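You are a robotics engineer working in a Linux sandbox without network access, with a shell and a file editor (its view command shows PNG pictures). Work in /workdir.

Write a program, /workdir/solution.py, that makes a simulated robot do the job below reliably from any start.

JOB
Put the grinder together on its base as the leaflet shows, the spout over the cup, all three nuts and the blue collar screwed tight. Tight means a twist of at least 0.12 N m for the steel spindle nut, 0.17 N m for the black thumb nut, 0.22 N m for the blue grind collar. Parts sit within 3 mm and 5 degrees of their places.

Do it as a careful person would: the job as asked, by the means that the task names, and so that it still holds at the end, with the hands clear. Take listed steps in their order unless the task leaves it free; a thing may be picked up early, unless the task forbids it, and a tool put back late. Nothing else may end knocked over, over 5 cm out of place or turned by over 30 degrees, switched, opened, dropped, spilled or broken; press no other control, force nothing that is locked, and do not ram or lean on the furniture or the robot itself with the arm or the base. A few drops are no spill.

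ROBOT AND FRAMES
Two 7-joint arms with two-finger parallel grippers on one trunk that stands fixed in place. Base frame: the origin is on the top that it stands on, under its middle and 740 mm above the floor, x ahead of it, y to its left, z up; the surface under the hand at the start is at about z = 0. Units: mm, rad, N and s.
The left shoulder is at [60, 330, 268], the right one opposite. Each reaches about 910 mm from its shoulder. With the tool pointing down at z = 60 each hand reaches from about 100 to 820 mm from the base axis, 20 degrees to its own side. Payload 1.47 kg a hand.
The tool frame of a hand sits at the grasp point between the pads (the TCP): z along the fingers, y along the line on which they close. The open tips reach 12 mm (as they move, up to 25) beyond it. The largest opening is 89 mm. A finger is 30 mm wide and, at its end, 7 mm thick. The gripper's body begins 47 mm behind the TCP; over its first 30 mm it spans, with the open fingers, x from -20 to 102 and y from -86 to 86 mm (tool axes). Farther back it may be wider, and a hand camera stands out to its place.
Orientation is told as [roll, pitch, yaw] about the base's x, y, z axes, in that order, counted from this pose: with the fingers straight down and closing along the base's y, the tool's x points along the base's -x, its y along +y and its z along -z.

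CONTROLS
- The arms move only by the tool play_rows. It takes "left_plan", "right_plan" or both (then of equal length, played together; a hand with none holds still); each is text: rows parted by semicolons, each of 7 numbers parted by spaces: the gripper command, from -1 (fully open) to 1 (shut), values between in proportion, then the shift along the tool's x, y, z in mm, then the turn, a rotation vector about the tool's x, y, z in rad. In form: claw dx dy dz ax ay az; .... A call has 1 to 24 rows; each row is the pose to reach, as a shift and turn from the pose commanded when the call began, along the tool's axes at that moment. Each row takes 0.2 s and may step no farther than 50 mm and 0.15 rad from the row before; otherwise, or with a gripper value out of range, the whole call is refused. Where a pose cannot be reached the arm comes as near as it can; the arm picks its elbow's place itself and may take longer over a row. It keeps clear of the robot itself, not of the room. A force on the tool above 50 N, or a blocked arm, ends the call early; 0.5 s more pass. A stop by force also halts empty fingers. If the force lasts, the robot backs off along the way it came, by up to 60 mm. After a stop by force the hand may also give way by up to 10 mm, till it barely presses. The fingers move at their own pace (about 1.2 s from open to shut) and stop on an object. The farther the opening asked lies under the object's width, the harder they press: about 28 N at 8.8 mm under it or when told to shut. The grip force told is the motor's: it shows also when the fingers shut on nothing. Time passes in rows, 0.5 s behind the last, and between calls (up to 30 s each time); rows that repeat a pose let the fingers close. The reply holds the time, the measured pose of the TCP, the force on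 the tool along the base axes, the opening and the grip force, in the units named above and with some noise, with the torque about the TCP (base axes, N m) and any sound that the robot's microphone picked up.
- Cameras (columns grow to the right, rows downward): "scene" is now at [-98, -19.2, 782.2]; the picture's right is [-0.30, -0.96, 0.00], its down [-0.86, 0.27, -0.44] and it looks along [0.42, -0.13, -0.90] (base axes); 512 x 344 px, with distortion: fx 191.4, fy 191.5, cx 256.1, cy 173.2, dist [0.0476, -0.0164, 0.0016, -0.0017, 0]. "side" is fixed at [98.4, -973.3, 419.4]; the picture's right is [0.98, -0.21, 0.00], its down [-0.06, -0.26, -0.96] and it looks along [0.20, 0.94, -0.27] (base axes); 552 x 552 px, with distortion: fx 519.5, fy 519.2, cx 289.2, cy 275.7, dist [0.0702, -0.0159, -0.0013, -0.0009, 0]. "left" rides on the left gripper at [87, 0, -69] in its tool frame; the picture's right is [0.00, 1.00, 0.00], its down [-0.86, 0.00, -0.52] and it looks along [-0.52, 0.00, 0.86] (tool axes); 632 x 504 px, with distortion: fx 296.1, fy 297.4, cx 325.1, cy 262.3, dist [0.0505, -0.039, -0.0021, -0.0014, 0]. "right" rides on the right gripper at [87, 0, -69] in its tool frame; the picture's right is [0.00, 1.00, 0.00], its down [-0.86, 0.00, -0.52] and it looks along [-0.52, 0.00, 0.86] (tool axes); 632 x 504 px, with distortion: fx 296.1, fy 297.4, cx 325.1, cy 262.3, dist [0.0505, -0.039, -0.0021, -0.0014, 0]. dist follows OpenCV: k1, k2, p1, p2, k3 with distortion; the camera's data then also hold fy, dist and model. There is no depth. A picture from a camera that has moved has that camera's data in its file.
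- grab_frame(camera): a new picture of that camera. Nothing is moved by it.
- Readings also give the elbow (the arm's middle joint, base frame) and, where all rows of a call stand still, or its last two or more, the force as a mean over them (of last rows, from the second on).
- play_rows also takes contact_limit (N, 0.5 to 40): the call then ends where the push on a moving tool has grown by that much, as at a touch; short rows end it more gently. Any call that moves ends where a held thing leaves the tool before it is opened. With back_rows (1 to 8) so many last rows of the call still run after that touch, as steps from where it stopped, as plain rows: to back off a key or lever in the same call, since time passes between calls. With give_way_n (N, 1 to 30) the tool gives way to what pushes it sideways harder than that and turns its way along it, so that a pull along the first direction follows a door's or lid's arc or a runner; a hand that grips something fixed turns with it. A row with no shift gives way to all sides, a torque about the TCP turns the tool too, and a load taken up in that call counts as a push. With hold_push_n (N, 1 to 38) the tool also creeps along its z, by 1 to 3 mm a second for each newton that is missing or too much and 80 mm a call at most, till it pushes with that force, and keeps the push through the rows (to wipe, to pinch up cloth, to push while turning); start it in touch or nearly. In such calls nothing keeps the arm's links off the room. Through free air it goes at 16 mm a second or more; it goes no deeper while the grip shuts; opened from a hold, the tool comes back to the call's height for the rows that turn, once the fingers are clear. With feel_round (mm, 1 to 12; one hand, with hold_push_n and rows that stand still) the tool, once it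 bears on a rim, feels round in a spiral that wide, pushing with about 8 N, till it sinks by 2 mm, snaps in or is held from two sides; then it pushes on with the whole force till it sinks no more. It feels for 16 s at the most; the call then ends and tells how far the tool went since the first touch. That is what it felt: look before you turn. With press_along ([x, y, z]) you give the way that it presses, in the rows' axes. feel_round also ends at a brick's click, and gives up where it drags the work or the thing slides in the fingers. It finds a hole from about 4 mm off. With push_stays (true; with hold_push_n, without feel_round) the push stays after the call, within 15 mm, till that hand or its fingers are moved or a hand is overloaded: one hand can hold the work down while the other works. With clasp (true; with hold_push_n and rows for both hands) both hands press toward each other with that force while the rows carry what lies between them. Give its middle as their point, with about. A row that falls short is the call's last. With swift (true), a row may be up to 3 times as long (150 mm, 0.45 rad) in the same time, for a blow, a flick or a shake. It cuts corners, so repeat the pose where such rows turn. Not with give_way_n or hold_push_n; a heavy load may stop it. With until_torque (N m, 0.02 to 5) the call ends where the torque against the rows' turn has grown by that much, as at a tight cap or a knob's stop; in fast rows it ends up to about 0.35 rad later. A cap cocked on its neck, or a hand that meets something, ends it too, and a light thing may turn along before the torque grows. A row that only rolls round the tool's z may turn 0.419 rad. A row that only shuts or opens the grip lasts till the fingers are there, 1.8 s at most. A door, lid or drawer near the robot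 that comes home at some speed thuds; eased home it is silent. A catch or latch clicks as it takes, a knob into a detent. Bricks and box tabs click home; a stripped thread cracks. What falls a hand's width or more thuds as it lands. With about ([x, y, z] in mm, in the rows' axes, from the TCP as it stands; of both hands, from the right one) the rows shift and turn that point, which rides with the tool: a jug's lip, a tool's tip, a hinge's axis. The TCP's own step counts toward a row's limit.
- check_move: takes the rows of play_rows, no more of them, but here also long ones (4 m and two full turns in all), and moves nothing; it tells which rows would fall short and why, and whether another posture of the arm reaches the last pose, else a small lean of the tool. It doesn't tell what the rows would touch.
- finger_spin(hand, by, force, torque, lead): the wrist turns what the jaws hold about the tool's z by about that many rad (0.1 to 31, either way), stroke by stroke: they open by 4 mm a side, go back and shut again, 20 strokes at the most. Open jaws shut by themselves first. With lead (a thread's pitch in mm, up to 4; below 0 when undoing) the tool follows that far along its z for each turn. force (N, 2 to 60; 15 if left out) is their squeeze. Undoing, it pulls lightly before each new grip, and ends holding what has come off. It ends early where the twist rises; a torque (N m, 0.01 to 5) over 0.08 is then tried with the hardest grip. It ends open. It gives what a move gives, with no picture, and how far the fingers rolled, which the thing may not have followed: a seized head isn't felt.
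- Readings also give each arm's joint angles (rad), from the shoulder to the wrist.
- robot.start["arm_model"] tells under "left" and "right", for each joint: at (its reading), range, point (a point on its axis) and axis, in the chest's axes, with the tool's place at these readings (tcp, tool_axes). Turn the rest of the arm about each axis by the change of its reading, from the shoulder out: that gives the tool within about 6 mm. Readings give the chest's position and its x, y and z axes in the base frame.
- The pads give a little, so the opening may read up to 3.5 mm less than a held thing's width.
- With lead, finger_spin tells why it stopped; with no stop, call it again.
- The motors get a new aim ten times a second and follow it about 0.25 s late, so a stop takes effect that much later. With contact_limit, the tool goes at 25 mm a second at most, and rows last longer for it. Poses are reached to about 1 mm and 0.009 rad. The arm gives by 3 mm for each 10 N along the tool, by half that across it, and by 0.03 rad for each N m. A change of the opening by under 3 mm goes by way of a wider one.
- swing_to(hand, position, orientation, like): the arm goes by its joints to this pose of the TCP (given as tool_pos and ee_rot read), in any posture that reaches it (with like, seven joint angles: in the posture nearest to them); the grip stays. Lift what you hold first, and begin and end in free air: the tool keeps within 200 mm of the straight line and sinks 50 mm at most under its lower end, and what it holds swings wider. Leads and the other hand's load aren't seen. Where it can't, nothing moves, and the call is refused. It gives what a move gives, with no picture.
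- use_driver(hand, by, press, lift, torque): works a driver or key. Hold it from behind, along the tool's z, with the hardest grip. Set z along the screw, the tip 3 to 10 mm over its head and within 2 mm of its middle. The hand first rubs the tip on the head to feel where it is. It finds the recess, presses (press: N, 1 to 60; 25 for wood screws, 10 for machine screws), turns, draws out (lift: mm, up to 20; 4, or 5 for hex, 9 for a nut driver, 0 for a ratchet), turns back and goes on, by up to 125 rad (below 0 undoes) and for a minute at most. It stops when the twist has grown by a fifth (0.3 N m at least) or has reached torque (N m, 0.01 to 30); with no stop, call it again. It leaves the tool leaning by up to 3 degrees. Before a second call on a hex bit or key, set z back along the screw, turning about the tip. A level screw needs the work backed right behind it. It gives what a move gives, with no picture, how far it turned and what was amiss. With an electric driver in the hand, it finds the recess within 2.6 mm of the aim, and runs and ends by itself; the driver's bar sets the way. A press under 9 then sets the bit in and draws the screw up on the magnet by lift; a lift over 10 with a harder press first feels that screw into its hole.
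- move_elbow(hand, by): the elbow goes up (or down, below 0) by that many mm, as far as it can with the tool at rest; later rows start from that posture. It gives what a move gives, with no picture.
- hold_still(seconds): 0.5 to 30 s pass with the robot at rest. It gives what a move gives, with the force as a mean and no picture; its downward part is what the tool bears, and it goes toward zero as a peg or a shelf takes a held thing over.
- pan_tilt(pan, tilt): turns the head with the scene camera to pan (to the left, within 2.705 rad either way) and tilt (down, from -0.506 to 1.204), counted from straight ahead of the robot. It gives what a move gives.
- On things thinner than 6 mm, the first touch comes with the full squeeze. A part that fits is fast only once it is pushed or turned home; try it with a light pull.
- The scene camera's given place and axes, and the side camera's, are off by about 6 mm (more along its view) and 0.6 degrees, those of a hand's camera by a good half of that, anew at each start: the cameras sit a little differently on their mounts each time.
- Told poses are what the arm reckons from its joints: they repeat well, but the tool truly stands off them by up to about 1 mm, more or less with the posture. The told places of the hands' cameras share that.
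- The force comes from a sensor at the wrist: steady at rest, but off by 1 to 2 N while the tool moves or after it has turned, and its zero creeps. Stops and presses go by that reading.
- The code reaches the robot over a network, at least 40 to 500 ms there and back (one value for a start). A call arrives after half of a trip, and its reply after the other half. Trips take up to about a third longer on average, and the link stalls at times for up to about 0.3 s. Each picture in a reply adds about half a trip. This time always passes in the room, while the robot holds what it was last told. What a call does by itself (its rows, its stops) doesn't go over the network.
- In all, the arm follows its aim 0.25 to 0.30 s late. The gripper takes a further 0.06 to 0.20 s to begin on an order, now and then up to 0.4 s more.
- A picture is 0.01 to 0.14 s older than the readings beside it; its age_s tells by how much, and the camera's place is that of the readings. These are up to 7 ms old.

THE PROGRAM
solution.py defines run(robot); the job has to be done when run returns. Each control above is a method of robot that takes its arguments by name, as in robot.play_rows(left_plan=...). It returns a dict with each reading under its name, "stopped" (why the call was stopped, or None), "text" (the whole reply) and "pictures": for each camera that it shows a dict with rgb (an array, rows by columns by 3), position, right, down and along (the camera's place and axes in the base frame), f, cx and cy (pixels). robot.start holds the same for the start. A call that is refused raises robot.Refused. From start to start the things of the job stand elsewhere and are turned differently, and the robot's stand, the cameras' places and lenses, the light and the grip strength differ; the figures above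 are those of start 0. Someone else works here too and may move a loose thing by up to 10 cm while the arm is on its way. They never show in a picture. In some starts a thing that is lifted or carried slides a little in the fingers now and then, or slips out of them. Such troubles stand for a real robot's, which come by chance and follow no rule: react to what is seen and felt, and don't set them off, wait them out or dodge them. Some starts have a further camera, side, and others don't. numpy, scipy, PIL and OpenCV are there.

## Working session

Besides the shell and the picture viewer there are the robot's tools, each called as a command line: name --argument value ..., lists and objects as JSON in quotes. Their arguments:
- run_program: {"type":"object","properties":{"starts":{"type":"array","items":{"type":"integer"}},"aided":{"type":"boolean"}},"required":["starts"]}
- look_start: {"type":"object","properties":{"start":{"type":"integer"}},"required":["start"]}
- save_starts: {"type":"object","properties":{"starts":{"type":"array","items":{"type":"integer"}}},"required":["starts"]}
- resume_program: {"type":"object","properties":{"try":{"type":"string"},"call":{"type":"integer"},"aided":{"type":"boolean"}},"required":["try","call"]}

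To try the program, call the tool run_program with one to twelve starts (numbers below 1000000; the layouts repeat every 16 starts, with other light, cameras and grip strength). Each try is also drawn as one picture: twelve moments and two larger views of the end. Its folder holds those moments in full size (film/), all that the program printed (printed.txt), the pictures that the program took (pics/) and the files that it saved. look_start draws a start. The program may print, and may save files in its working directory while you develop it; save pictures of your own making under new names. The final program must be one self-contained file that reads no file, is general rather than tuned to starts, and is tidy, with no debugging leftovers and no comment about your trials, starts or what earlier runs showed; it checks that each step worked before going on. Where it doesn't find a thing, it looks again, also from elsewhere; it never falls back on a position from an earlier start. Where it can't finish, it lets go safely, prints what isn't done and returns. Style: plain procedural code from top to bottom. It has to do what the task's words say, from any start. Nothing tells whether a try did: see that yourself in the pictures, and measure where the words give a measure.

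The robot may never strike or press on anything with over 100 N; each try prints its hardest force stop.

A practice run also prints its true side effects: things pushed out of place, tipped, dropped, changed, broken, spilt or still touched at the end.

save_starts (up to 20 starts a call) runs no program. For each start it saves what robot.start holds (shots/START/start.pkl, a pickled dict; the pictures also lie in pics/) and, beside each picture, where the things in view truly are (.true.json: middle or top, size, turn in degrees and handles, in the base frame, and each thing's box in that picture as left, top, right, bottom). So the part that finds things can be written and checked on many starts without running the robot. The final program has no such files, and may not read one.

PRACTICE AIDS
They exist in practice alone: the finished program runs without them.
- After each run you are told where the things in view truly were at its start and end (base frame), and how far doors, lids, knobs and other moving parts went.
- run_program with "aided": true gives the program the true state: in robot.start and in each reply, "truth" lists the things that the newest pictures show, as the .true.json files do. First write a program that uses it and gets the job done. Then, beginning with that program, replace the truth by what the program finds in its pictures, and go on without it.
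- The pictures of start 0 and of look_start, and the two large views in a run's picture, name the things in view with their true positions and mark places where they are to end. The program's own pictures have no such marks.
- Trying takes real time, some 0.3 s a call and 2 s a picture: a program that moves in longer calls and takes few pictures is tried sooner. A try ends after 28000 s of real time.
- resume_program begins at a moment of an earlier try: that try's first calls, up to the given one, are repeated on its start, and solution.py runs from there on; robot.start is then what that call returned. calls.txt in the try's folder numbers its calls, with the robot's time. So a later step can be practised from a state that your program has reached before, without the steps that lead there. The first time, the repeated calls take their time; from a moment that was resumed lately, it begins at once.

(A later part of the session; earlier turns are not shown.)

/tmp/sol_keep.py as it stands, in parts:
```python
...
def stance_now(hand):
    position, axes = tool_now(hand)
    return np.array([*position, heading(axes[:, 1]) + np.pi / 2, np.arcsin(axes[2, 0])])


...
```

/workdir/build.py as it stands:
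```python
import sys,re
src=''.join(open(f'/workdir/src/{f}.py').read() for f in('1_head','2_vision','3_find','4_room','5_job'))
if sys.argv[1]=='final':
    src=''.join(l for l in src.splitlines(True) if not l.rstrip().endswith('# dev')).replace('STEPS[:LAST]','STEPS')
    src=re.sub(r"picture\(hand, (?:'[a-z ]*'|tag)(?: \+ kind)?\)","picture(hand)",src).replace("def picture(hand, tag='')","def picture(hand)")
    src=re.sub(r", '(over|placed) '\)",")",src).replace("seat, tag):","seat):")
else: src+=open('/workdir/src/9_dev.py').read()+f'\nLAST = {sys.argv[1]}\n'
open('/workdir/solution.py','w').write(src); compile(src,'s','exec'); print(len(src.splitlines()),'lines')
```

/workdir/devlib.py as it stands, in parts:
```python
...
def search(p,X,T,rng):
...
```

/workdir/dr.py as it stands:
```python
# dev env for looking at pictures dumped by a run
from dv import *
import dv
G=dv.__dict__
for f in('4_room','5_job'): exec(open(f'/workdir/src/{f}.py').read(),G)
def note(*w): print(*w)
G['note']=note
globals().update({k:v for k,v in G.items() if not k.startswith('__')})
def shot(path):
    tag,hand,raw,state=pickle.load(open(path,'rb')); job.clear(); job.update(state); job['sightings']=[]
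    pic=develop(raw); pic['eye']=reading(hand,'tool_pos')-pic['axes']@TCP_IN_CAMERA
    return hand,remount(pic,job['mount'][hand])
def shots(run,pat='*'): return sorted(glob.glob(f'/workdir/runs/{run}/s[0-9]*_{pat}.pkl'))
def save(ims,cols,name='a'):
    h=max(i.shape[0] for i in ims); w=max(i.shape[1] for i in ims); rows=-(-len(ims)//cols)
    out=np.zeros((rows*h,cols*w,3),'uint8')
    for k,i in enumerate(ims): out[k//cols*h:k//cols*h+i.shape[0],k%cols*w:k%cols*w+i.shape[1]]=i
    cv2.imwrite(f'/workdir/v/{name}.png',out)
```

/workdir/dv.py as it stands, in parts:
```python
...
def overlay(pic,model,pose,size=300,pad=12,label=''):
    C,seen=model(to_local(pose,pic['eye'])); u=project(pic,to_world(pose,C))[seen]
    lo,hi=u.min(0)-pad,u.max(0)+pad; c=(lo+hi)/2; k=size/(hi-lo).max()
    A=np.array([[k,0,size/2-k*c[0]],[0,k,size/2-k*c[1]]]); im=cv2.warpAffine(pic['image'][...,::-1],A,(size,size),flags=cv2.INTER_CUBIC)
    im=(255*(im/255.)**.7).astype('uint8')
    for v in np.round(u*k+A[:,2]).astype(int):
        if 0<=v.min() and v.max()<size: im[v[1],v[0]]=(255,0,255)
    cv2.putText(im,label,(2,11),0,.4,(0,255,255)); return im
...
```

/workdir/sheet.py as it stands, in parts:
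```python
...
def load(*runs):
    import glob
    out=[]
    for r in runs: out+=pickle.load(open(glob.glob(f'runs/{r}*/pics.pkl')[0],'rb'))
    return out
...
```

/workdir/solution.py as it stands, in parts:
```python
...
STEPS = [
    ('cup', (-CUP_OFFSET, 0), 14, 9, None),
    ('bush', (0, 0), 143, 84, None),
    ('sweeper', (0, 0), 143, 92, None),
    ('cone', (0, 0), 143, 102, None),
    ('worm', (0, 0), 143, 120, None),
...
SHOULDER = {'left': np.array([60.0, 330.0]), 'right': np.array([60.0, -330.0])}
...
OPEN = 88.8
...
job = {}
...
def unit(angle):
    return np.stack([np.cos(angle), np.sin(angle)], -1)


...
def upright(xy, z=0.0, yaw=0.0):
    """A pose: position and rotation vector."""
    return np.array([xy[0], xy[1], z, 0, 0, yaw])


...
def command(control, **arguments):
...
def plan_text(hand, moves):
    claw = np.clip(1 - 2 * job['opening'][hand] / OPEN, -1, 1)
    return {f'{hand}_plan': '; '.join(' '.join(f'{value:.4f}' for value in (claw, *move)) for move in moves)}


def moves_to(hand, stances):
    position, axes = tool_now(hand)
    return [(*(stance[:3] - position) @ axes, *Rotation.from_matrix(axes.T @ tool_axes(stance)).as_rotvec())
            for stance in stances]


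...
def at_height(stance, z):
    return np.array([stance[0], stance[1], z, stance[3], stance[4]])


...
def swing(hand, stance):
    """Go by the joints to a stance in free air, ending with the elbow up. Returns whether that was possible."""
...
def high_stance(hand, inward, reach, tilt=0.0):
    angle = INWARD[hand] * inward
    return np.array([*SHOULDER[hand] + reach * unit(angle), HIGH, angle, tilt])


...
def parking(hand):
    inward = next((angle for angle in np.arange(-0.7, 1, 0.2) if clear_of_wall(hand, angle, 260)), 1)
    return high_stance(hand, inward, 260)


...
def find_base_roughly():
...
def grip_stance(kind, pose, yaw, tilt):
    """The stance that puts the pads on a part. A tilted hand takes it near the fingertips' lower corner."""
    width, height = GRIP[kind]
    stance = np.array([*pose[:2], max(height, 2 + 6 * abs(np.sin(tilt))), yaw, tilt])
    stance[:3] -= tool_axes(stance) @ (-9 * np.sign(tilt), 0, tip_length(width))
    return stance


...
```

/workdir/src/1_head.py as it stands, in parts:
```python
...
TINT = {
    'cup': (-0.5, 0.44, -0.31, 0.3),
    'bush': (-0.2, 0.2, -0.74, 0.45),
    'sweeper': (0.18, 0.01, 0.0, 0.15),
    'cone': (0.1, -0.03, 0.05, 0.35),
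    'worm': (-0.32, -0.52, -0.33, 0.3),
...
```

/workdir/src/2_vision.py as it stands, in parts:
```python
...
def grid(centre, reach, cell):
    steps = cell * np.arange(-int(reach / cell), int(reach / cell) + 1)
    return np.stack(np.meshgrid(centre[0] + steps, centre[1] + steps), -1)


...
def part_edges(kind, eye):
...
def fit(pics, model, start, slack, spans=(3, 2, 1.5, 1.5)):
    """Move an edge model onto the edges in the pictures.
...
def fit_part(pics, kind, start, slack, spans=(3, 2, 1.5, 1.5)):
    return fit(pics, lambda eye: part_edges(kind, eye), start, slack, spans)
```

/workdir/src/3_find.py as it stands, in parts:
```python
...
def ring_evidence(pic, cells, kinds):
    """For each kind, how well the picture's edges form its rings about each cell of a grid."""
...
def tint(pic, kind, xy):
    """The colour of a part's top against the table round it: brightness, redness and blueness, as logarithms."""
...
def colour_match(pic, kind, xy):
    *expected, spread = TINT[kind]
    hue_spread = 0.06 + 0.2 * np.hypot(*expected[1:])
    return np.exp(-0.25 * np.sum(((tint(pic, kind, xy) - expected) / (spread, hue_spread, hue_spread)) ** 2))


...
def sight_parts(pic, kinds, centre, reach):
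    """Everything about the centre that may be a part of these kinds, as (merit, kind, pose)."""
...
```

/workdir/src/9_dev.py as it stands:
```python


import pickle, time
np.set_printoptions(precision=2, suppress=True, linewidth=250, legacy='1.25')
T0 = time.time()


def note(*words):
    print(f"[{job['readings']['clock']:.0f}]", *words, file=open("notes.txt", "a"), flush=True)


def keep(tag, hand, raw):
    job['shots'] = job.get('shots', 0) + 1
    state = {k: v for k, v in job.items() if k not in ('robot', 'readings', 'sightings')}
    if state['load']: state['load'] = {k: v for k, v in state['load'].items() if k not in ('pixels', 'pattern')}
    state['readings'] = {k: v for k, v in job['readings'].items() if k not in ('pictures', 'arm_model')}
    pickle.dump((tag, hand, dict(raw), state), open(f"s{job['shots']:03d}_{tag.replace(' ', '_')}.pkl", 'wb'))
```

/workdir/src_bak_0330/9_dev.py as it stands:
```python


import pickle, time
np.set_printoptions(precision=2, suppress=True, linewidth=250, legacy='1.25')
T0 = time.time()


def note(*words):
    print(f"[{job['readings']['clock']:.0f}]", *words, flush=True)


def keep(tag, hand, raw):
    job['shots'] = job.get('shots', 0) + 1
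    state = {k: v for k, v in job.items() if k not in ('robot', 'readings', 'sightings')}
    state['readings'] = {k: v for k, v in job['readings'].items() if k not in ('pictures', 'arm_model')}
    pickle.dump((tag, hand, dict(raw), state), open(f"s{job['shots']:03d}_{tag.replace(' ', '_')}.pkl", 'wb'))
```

```bash
cd /workdir && python3 build.py 15 >/dev/null && cat >> solution.py <<'E'

def run(robot):
    job.update(robot=robot, readings=robot.start, base=None, load=None, crowded=None, fitted=[], sightings=[],
               loose=[step[0] for step in STEPS], opening=dict.fromkeys(SHOULDER, OPEN), mount={hand: np.zeros(6) for hand in SHOULDER})
    job['base'] = find_base_roughly()
    swing('left', parking('left')); h = 'right'; job['opening'][h] = 36
    out = []
    def ask(r, roll, tilt):
        pose = upright(SHOULDER[h] + r * unit(-0.3))
        grip = grip_stance('bush', pose, -0.3 + roll, tilt)
        text = command('check_move', **plan_text(h, moves_to(h, [at_height(grip, grip[2] + 80), grip])))['text']
        out.append((r, roll, tilt, grip, text))
    for roll in (0, 0.6, 1.2, 1.8, 2.4, 2.95, -1.2, -2.4):
        s = high_stance(h, -0.3, 260); s[2] = 220; s[3] += roll
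        swing(h, s)
        for tilt in (0, -0.15, -0.3, -0.45, -0.6, 0.5, 0.8, 1.1, 1.3):
            if (tilt > 0 and abs(roll) < 1) or (tilt < 0 and abs(roll) > 2): continue
            for r in (73, 90, 105, 125, 150, 175, 200, 220, 240):
                ask(r, roll, tilt)
        s = high_stance(h, -0.3, 400); s[2] = 220; s[3] += roll
        swing(h, s)
        for tilt in (-0.6, -0.3, 1.0, 1.3, 1.48):
            for r in (280, 350, 450, 550, 650, 750):
                ask(r, roll, tilt)
    pickle.dump(out, open('reach.pkl', 'wb'))
E
```

```text
(no output)
```

run_program --starts '[14]'

```text
start 14: the program ran to its end; ended at 90 s after 725 calls; force stops 0; side effects: none; picture: runs/018_start14/film.png
truly, at the start (base frame, mm): copper grounds cup middle [188.0, 84.0, 29.0], turned 144.0 degrees; brass bush middle [55.0, -403.0, 4.0], turned 151.0 degrees; white sweeper wheel middle [435.0, -332.0, 5.0], turned 81.0 degrees; cone burr middle [465.0, -241.0, 9.0], turned 31.0 degrees; green feed worm middle [117.0, -244.0, 6.0], turned -91.0 degrees; burr housing middle [458.0, -2.0, 28.0], turned 91.0 degrees; grey ring burr middle [315.0, 2.0, 19.0], turned -44.0 degrees; red throat seal middle [326.0, 101.0, 8.0], turned -162.0 degrees; clear bean hopper middle [228.0, -588.0, 34.0], turned 16.0 degrees; yellow finger guard middle [453.0, 148.0, 13.0], turned -171.0 degrees; black hopper lid middle [451.0, -550.0, 13.0], turned 38.0 degrees; steel spindle nut middle [134.0, -159.0, 7.0], turned 79.0 degrees; black thumb nut middle [467.0, -141.0, 8.0], turned -74.0 degrees; black thumb nut middle [189.0, -98.0, 8.0], turned -23.0 degrees; blue grind collar middle [282.0, -391.0, 16.0], turned 151.0 degrees; grinder base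 middle [315.0, -200.0, 72.0], turned -90.0 degrees
truly, at the end (base frame, mm): copper grounds cup middle [188.0, 84.0, 29.0], turned 144.0 degrees; brass bush middle [55.0, -403.0, 4.0], turned 151.0 degrees; white sweeper wheel middle [435.0, -332.0, 5.0], turned 81.0 degrees; cone burr middle [465.0, -241.0, 9.0], turned 31.0 degrees; green feed worm middle [117.0, -244.0, 6.0], turned -91.0 degrees; burr housing middle [458.0, -2.0, 28.0], turned 91.0 degrees; grey ring burr middle [315.0, 2.0, 19.0], turned -44.0 degrees; red throat seal middle [326.0, 101.0, 8.0], turned -162.0 degrees; clear bean hopper middle [228.0, -588.0, 34.0], turned 16.0 degrees; yellow finger guard middle [453.0, 148.0, 13.0], turned -171.0 degrees; black hopper lid middle [451.0, -550.0, 13.0], turned 38.0 degrees; steel spindle nut middle [134.0, -159.0, 7.0], turned 79.0 degrees; black thumb nut middle [467.0, -141.0, 8.0], turned -74.0 degrees; black thumb nut middle [189.0, -98.0, 8.0], turned -23.0 degrees; blue grind collar middle [282.0, -391.0, 16.0], turned 151.0 degrees; leaflet middle [653.0, -277.0, 133.0], turned -86.0 degrees
```

```bash
cd /workdir && cat runs/018_start14/notes.txt; python3 - <<'E'
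import pickle,collections,re
out=pickle.load(open('runs/018_start14/reach.pkl','rb'))
T=collections.OrderedDict()
def code(t):
    if 'fall short' not in t: return ' ok '
    c='B' if "robot's body" in t else 'J' if 'joint' in t else 'A' if 'other arm' in t else 'R'
    m=re.search(r'joint (\d)',t)
    return ' '+c+(m.group(1) if c=='J' else ' ')+('p' if 'another posture' in t else '-')
last=None
for r,roll,tilt,g,t in out:
    T.setdefault((r<250,roll,tilt),[]).append(code(t))
print('near: 73  90 105 125 150 175 200 220 240')
for k,v in T.items():
    if k[0]: print('%5.2f %5.2f'%k[1:],''.join(v))
print('far:  280 350 450 550 650 750')
for k,v in T.items():
    if not k[0]: print('%5.2f %5.2f'%k[1:],''.join(v))
E
```

```text
[0] scene base 0.6269047 [ 333.   -204.      0.      0.      0.     -0.02]
near: 73  90 105 125 150 175 200 220 240
 0.00  0.00  B - B - J4- J2- J2p B p ok  ok  ok 
 0.00 -0.15  B - B - B - J2p ok  ok  ok  ok  ok 
 0.00 -0.30  B - B - ok  ok  ok  ok  ok  ok  ok 
 0.00 -0.45  B - ok  ok  ok  ok  ok  ok  ok  ok 
 0.00 -0.60  B - ok  ok  ok  ok  ok  ok  ok  ok 
 0.60  0.00  B - B - J2- J2p J2p B p ok  ok  ok 
 0.60 -0.15  B - B - B - B p ok  ok  ok  ok  ok 
 0.60 -0.30  B - B - B - ok  ok  ok  ok  ok  ok 
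 0.60 -0.45  B - B - B - ok  ok  ok  ok  ok  ok 
 0.60 -0.60  B - B - B - ok  ok  ok  ok  ok  ok 
 1.20  0.00  B - B - B - B - B - B p ok  ok  ok 
 1.20 -0.15  B - B - B - B - J2- ok  ok  ok  ok 
 1.20 -0.30  B - B - B - B - ok  ok  ok  ok  ok 
 1.20 -0.45  B - B - B - B - ok  ok  ok  ok  ok 
 1.20 -0.60  B - B - B - B - ok  ok  ok  ok  ok 
 1.20  0.50  B - B - B - B - B - B - ok  ok  ok 
 1.20  0.80  B - B - B - B - B - B - ok  ok  ok 
 1.20  1.10  B - B - B - B - B - B - ok  ok  ok 
 1.20  1.30  B - B - B - B - B - ok  ok  ok  ok 
 1.80  0.00  B - B - B - B - J4- B p ok  ok  ok 
 1.80 -0.15  B - B - B - B - B - J4p ok  ok  ok 
 1.80 -0.30  B - B - B - B - B - B p ok  ok  ok 
 1.80 -0.45  B - B - B - B - B - ok  ok  ok  ok 
 1.80 -0.60  B - B - B - B - B - ok  ok  ok  ok 
 1.80  0.50  B - B - B - B - ok  ok  ok  ok  ok 
 1.80  0.80  B - B - B - B - ok  ok  ok  ok  ok 
 1.80  1.10  B - B - B - B - ok  ok  ok  ok  ok 
 1.80  1.30  B - B - B - B - ok  ok  ok  ok  ok 
 2.40  0.00  B - B - J2- J2- J2p B p ok  ok  ok 
 2.40  0.50  B - B - B - ok  ok  ok  ok  ok  ok 
 2.40  0.80  B - B - B - ok  ok  ok  ok  ok  ok 
 2.40  1.10  B - B - ok  ok  ok  ok  ok  ok  ok 
 2.40  1.30  B - B - ok  ok  ok  ok  ok  ok  ok 
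 2.95  0.00  B - B - B - B - B - B - ok  ok  ok 
 2.95  0.50  B - B - B - ok  ok  ok  ok  ok  ok 
 2.95  0.80  B - ok  ok  ok  ok  ok  ok  ok  ok 
 2.95  1.10  ok  ok  ok  ok  ok  ok  ok  ok  ok 
 2.95  1.30  ok  ok  ok  ok  ok  ok  ok  ok  ok 
-1.20  0.00  B - B - B - B - B - B p ok  ok  ok 
-1.20 -0.15  B - B - B - B - J2- ok  ok  ok  ok 
-1.20 -0.30  B - B - B - B - ok  ok  ok  ok  ok 
-1.20 -0.45  B - B - B - B - ok  ok  ok  ok  ok 
-1.20 -0.60  B - B - B - B - ok  ok  ok  ok  ok 
-1.20  0.50  B - B - B - B - B - B - ok  ok  ok 
-1.20  0.80  B - B - B - B - B - B - ok  ok  ok 
-1.20  1.10  B - B - B - B - B - B - ok  ok  ok 
-1.20  1.30  B - B - B - B - B - B - ok  ok  ok 
-2.40  0.00  B - J4- B - B - J4p J4p ok  ok  ok 
-2.40  0.50  B - B - B - B p ok  ok  ok  ok  ok 
-2.40  0.80  B - B - B - ok  ok  ok  ok  ok  ok 
-2.40  1.10  B - B - B - ok  ok  ok  ok  ok  ok 
-2.40  1.30  B - B - ok  ok  ok  ok  ok  ok  ok 
far:  280 350 450 550 650 750
 0.00 -0.60  ok  ok  ok  ok  R - R -
 0.00 -0.30  ok  ok  ok  ok  R p R -
 0.00  1.00  B - J5p ok  ok  ok  ok 
 0.00  1.30  B - J5- J6p ok  ok  ok 
 0.00  1.48  B - J5- ok  ok  ok  ok 
 0.60 -0.60  ok  ok  ok  ok  R - R -
 0.60 -0.30  ok  ok  ok  ok  ok  R -
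 0.60  1.00  J4p ok  ok  ok  ok  ok 
 0.60  1.30  B p ok  ok  ok  ok  ok 
 0.60  1.48  B p ok  ok  ok  ok  ok 
 1.20 -0.60  ok  ok  ok  ok  ok  R -
 1.20 -0.30  ok  ok  ok  ok  ok  R -
 1.20  1.00  ok  ok  ok  ok  ok  ok 
 1.20  1.30  ok  ok  ok  ok  ok  ok 
 1.20  1.48  ok  ok  ok  ok  ok  R -
 1.80 -0.60  ok  ok  ok  ok  ok  R -
 1.80 -0.30  ok  ok  ok  ok  ok  R -
 1.80  1.00  ok  ok  ok  ok  R - R -
 1.80  1.30  ok  ok  ok  ok  R - R -
 1.80  1.48  ok  ok  ok  ok  R - R -
 2.40 -0.60  ok  ok  ok  ok  ok  ok 
 2.40 -0.30  ok  ok  ok  ok  ok  ok 
 2.40  1.00  ok  ok  ok  R - R - R -
 2.40  1.30  ok  ok  ok  R - R - R -
 2.40  1.48  ok  ok  R - R - R - R -
 2.95 -0.60  B p ok  ok  ok  ok  ok 
 2.95 -0.30  ok  ok  ok  ok  ok  ok 
 2.95  1.00  ok  ok  ok  R - R - R -
 2.95  1.30  ok  ok  R - R - R - R -
 2.95  1.48  ok  ok  R - R - R - R -
-1.20 -0.60  ok  ok  ok  ok  ok  R -
-1.20 -0.30  ok  ok  ok  ok  ok  R -
-1.20  1.00  ok  ok  ok  ok  ok  ok 
-1.20  1.30  ok  ok  ok  ok  ok  ok 
-1.20  1.48  ok  ok  ok  ok  ok  R -
-2.40 -0.60  ok  ok  ok  ok  ok  ok 
-2.40 -0.30  ok  ok  ok  ok  ok  ok 
-2.40  1.00  ok  ok  ok  R - R - R -
-2.40  1.30  ok  ok  ok  R - R - R -
-2.40  1.48  ok  ok  R - R - R - R -
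```

```bash
cd /workdir && cat > t_above.py <<'E'
from dr import *
import collections
R=collections.defaultdict(list)
for run in('017_start17','017_start19','017_start23','017_start24','017_start31'):
  for p in shots(run):
    tag=os.path.basename(p)[5:-4]
    if not tag.startswith(('over','above')): continue
    hand,pic=shot(p); kind=job['load']['kind']
    pose,q=fit([pic],box_edges,job['base'],[3,3,0,0,0,.03],(4,3,2,1.5,1.5))
    if tag.startswith('above'): R[kind].append([*((pose-job['base'])[[0,1,5]]*(1,1,57.3)),q])
for k,v in R.items(): v=np.array(v); print(k.ljust(12),v.mean(0),v.std(0),v[:,3].min().round(2))
ims=[]
for run in('017_start17','017_start24','017_start19'):
    p=shots(run,'close_guard')[0]; hand,pic=shot(p); c=pic['eye'][:2]-30*unit(stance_now(hand)[3])
    S=sight_parts(pic,['guard'],c,40); cells=grid(c,40,1.); ev=ring_evidence(pic,cells,['guard'])['guard']; xy=cells.reshape(-1,2)[ev.argmax()]
    pose,q=fit_part([pic],'guard',upright(xy),[2,2,0,0,0,0])
    print(ev.max(),q,tint(pic,'guard',xy),colour_match(pic,'guard',xy))
    ims.append(overlay(pic,lambda e:part_edges('guard',e),pose,380))
save(ims,3)
E
python3 t_above.py
```

```text
cup          [ 0.   -0.31  0.87  0.27] [0.01 0.51 0.68 0.03] 0.23
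bush         [ 0.11 -0.05 -0.08  0.89] [0.13 0.28 0.08 0.01] 0.87
sweeper      [ 0.31 -0.15 -0.05  0.83] [0.55 0.21 0.07 0.04] 0.77
cone         [ 0.22  0.17 -0.09  0.84] [0.47 0.14 0.15 0.05] 0.77
worm         [ 0.22 -0.04 -0.01  0.9 ] [0.16 0.14 0.07 0.01] 0.89
spindle nut  [ 0.05 -0.01 -0.07  0.9 ] [0.42 0.44 0.05 0.02] 0.86
housing      [ 0.3   0.12 -0.12  0.62] [1.16 0.22 0.05 0.02] 0.58
thumb nut    [-0.33  0.33  0.    0.48] [0.87 0.32 0.32 0.04] 0.42
ring         [ 0.1   0.28 -0.01  0.65] [0.12 0.37 0.07 0.02] 0.62
collar       [ 0.05  0.07 -0.05  0.62] [0.46 0.1  0.06 0.03] 0.59
seal         [-0.09  0.23 -0.07  0.63] [0.28 0.24 0.09 0.03] 0.58
hopper       [ 0.48 -0.06 -0.04  0.76] [0.43 0.18 0.07 0.02] 0.72
guard        [0.31 0.27 0.05 0.75] [0.13 0.19 0.05 0.02] 0.72
lid          [-0.09 -0.01 -0.05  0.75] [0.29 0.03 0.01 0.01] 0.75
0.8756644 0.778638564893285 [-0.11  0.22 -1.05] 0.3049306580070188
0.8623165 0.772724391211835 [-0.08  0.22 -1.13] 0.18044353119645246
0.22926444 0.3121982887566179 [-0.15  0.08 -0.33] 0.4919685060983878
```

```bash
cd /workdir && python3 - <<'E'
import glob,re,collections
A=collections.defaultdict(list)
for f in sorted(glob.glob('runs/01[47]_*/printed.txt')):
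    kind=None
    for l in open(f):
        if 'STEP' in l: kind=l.split('STEP ')[1].strip()
        m=re.search(r'insert (\d) \[(.*?)\]',l)
        if m:
            z=float(m.group(2).split()[2])
            if m.group(1)=='0': A[kind].append([])
            A[kind][-1].append(round(z))
for k,v in A.items(): print(k.ljust(12),' '.join('>'.join(map(str,a)) for a in v))
E
grep -h -A9 "grip housing" runs/017_*/printed.txt | grep "grip housing\|shut" | cut -c1-120
cat > t_tint.py <<'E'
from dr import *
import collections
R=collections.defaultdict(list)
for run in glob.glob('runs/01[47]_*'):
  run=os.path.basename(run); S=shots(run)
  for p,n in zip(S,S[1:]):
    if '_close_' not in p: continue
    kind=os.path.basename(p)[11:-4].replace('_',' ')
    if '_low_' not in n and kind!='guard': continue
    hand,pic=shot(p); c=pic['eye'][:2]-30*unit(stance_now(hand)[3]); cells=grid(c,12,1.); ev=ring_evidence(pic,grid(c,60,1.),[kind])[kind][48:-48,48:-48]
    if ev.max()<.35: continue
    pose,q=fit_part([pic],kind,upright(cells.reshape(-1,2)[ev.argmax()]),[2,2,0,0,0,0])
    R[kind].append([*tint(pic,kind,pose[:2]),colour_match(pic,kind,pose[:2])])
for k,v in R.items(): v=np.array(v); print(k.ljust(12),len(v),np.array(TINT[k]),v.mean(0),v.std(0),v[:,3].min().round(2))
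E
python3 t_tint.py
```

```text
cup          0 4>0 4>0 1 4>0 0 0 0 0 0 0 0 0 0 1 0
bush         45>44>-1 -1 0 46>0 58>39>-8 46>46>0 0 0 0 0 0 2 0
sweeper      36>20>0 0 37>0 0 0 37>0 0 0 21>0 0 37>37>0 0
cone         0 -1 0 27>0 0 0 0 0 0 0
worm         -1 0 9>0 -1 10>0 0 0 0
spindle nut  0 0 -1 0 0 0 0 3>3>-1
housing      21>2 0 0 21>21>14>14 0 0 0
thumb nut    -1 -1 -1 -1 5>6>0 0 0 5>0 0 5>0 5>0
ring         0 0 0 0 0
collar       0 0 -1 0 -1
seal         0 0 6>0 0 0
hopper       0 0 0 10>0 12>12>0
guard        0 0
lid          0 0
[611]   grip housing left r 449 roll 0.8 tilt 0.0 room 80
[623]   shut 58.9 [ 0.08  0.   55.4 ] shift [-0.81 -0.75  0.  ] -0.1 0.58
[482]   grip housing left r 429 roll -0.4 tilt 0.0 room 106
[492]   shut 58.8 [ 0.24 -0.   54.9 ] shift [-1.3  -0.34  0.  ] -0.5 0.49
[472]   grip housing left r 431 roll 3.0 tilt 0.0 room 52
[483]   shut 58.0 [ 0.06  0.   55.  ] shift [ 0.91  0.66 -0.  ] -1.6 0.48
[518]   grip housing left r 336 roll 0.6 tilt 0.0 room 23
[526]   shut 58.8 [-0.44  0.   55.1 ] shift [-0.78 -0.02 -0.  ] 0.3 0.45
[471]   grip housing left r 423 roll -3.0 tilt 0.0 room 64
[488]   shut 58.9 [-0.15  0.   55.1 ] shift [-1.13  0.06 -0.  ] 0.0 0.51
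[512]   grip housing left r 476 roll -2.8 tilt 0.0 room 64
[528]   shut 58.8 [ 0.48 -0.   55.1 ] shift [-0.79  0.22 -0.  ] 0.4 0.36
cup          21 [-0.5   0.44 -0.31  0.3 ] [-0.47  0.43 -0.37  0.89] [0.08 0.1  0.09 0.19] 0.07
bush         23 [-0.2   0.2  -0.74  0.45] [-0.35  0.22 -0.89  0.64] [0.12 0.07 0.29 0.2 ] 0.02
cone         10 [ 0.1  -0.03  0.05  0.35] [-0.01 -0.01  0.04  0.95] [0.05 0.01 0.01 0.03] 0.9
worm         5 [-0.32 -0.52 -0.33  0.3 ] [-0.29 -0.57 -0.36  0.97] [0.03 0.01 0.01 0.  ] 0.97
spindle nut  7 [ 0.   -0.02  0.04  0.3 ] [-0.08 -0.02  0.04  0.97] [0.03 0.01 0.01 0.01] 0.95
housing      7 [ 0.08 -0.03  0.05  0.25] [ 0.03 -0.03  0.05  0.97] [0.04 0.01 0.01 0.02] 0.95
sweeper      8 [0.18 0.01 0.   0.15] [ 0.14  0.   -0.    0.97] [0.02 0.   0.   0.02] 0.92
thumb nut    9 [-0.96 -0.01  0.04  0.25] [-0.97 -0.01  0.04  0.96] [0.09 0.01 0.01 0.05] 0.85
ring         4 [-0.65 -0.04  0.07  0.2 ] [-0.72 -0.05  0.08  0.95] [0.02 0.01 0.01 0.02] 0.92
collar       5 [-0.5  -0.34  0.44  0.3 ] [-0.53 -0.4   0.46  0.91] [0.02 0.03 0.07 0.04] 0.87
seal         5 [-1.    0.86 -0.03  0.3 ] [-1.07  0.95 -0.03  0.95] [0.02 0.02 0.01 0.01] 0.93
hopper       5 [-0.07  0.02 -0.02  0.15] [-0.1   0.02 -0.01  0.98] [0.03 0.   0.01 0.02] 0.94
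guard        32 [-0.14  0.19 -0.63  0.3 ] [-0.1   0.21 -1.08  0.26] [0.01 0.   0.04 0.05] 0.17
lid          2 [-1.12  0.    0.03  0.25] [-1.08  0.    0.05  0.95] [0.   0.02 0.   0.  ] 0.95
```

```bash
cd /workdir; ls; wc -l src/*.py; cat build.py; cat ed.py
```

```text
ba.py
build.py
devlib.py
dr.py
dv.py
ed.py
ef.py
exp.py
fitbase.py
mock.py
mont.py
mount0r.npy
mounts.pkl
pics
prof.py
rp.py
runs
rz.py
sheet.py
shots
sight.pkl
solution.py
src
src_bak_0330
start0
t1.py
t_above.py
t_base.py
t_cal.py
t_cal2.py
t_cal3.py
t_find.py
t_find2.py
t_lay.py
t_out.py
t_slide.py
t_slide2.py
t_tint.py
tru.py
v
vp.py
  114 src/1_head.py
  247 src/2_vision.py
   98 src/3_find.py
  281 src/4_room.py
  521 src/5_job.py
   17 src/9_dev.py
 1278 total
import sys,re
src=''.join(open(f'/workdir/src/{f}.py').read() for f in('1_head','2_vision','3_find','4_room','5_job'))
if sys.argv[1]=='final':
    src=''.join(l for l in src.splitlines(True) if not l.rstrip().endswith('# dev')).replace('STEPS[:LAST]','STEPS')
    src=re.sub(r"picture\(hand, (?:'[a-z ]*'|tag)(?: \+ kind)?\)","picture(hand)",src).replace("def picture(hand, tag='')","def picture(hand)")
    src=re.sub(r", '(over|placed) '\)",")",src).replace("seat, tag):","seat):")
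else: src+=open('/workdir/src/9_dev.py').read()+f'\nLAST = {sys.argv[1]}\n'
open('/workdir/solution.py','w').write(src); compile(src,'s','exec'); print(len(src.splitlines()),'lines')
import re
def sub(path, old, new):
    path='/workdir/src/'+path+'.py'
    s=open(path).read(); assert s.count(old)==1,(path,old[:60],s.count(old)); open(path,'w').write(s.replace(old,new))
def subfn(path,name,new):
    path='/workdir/src/'+path+'.py'
    s=open(path).read(); m=re.search(rf'^def {name}\(.*?(?=^\n\n(?:def |# ---)|\Z)',s,re.S|re.M); assert m,name
    open(path,'w').write(s[:m.start()]+new.strip('\n')+'\n'+s[m.end():])
```

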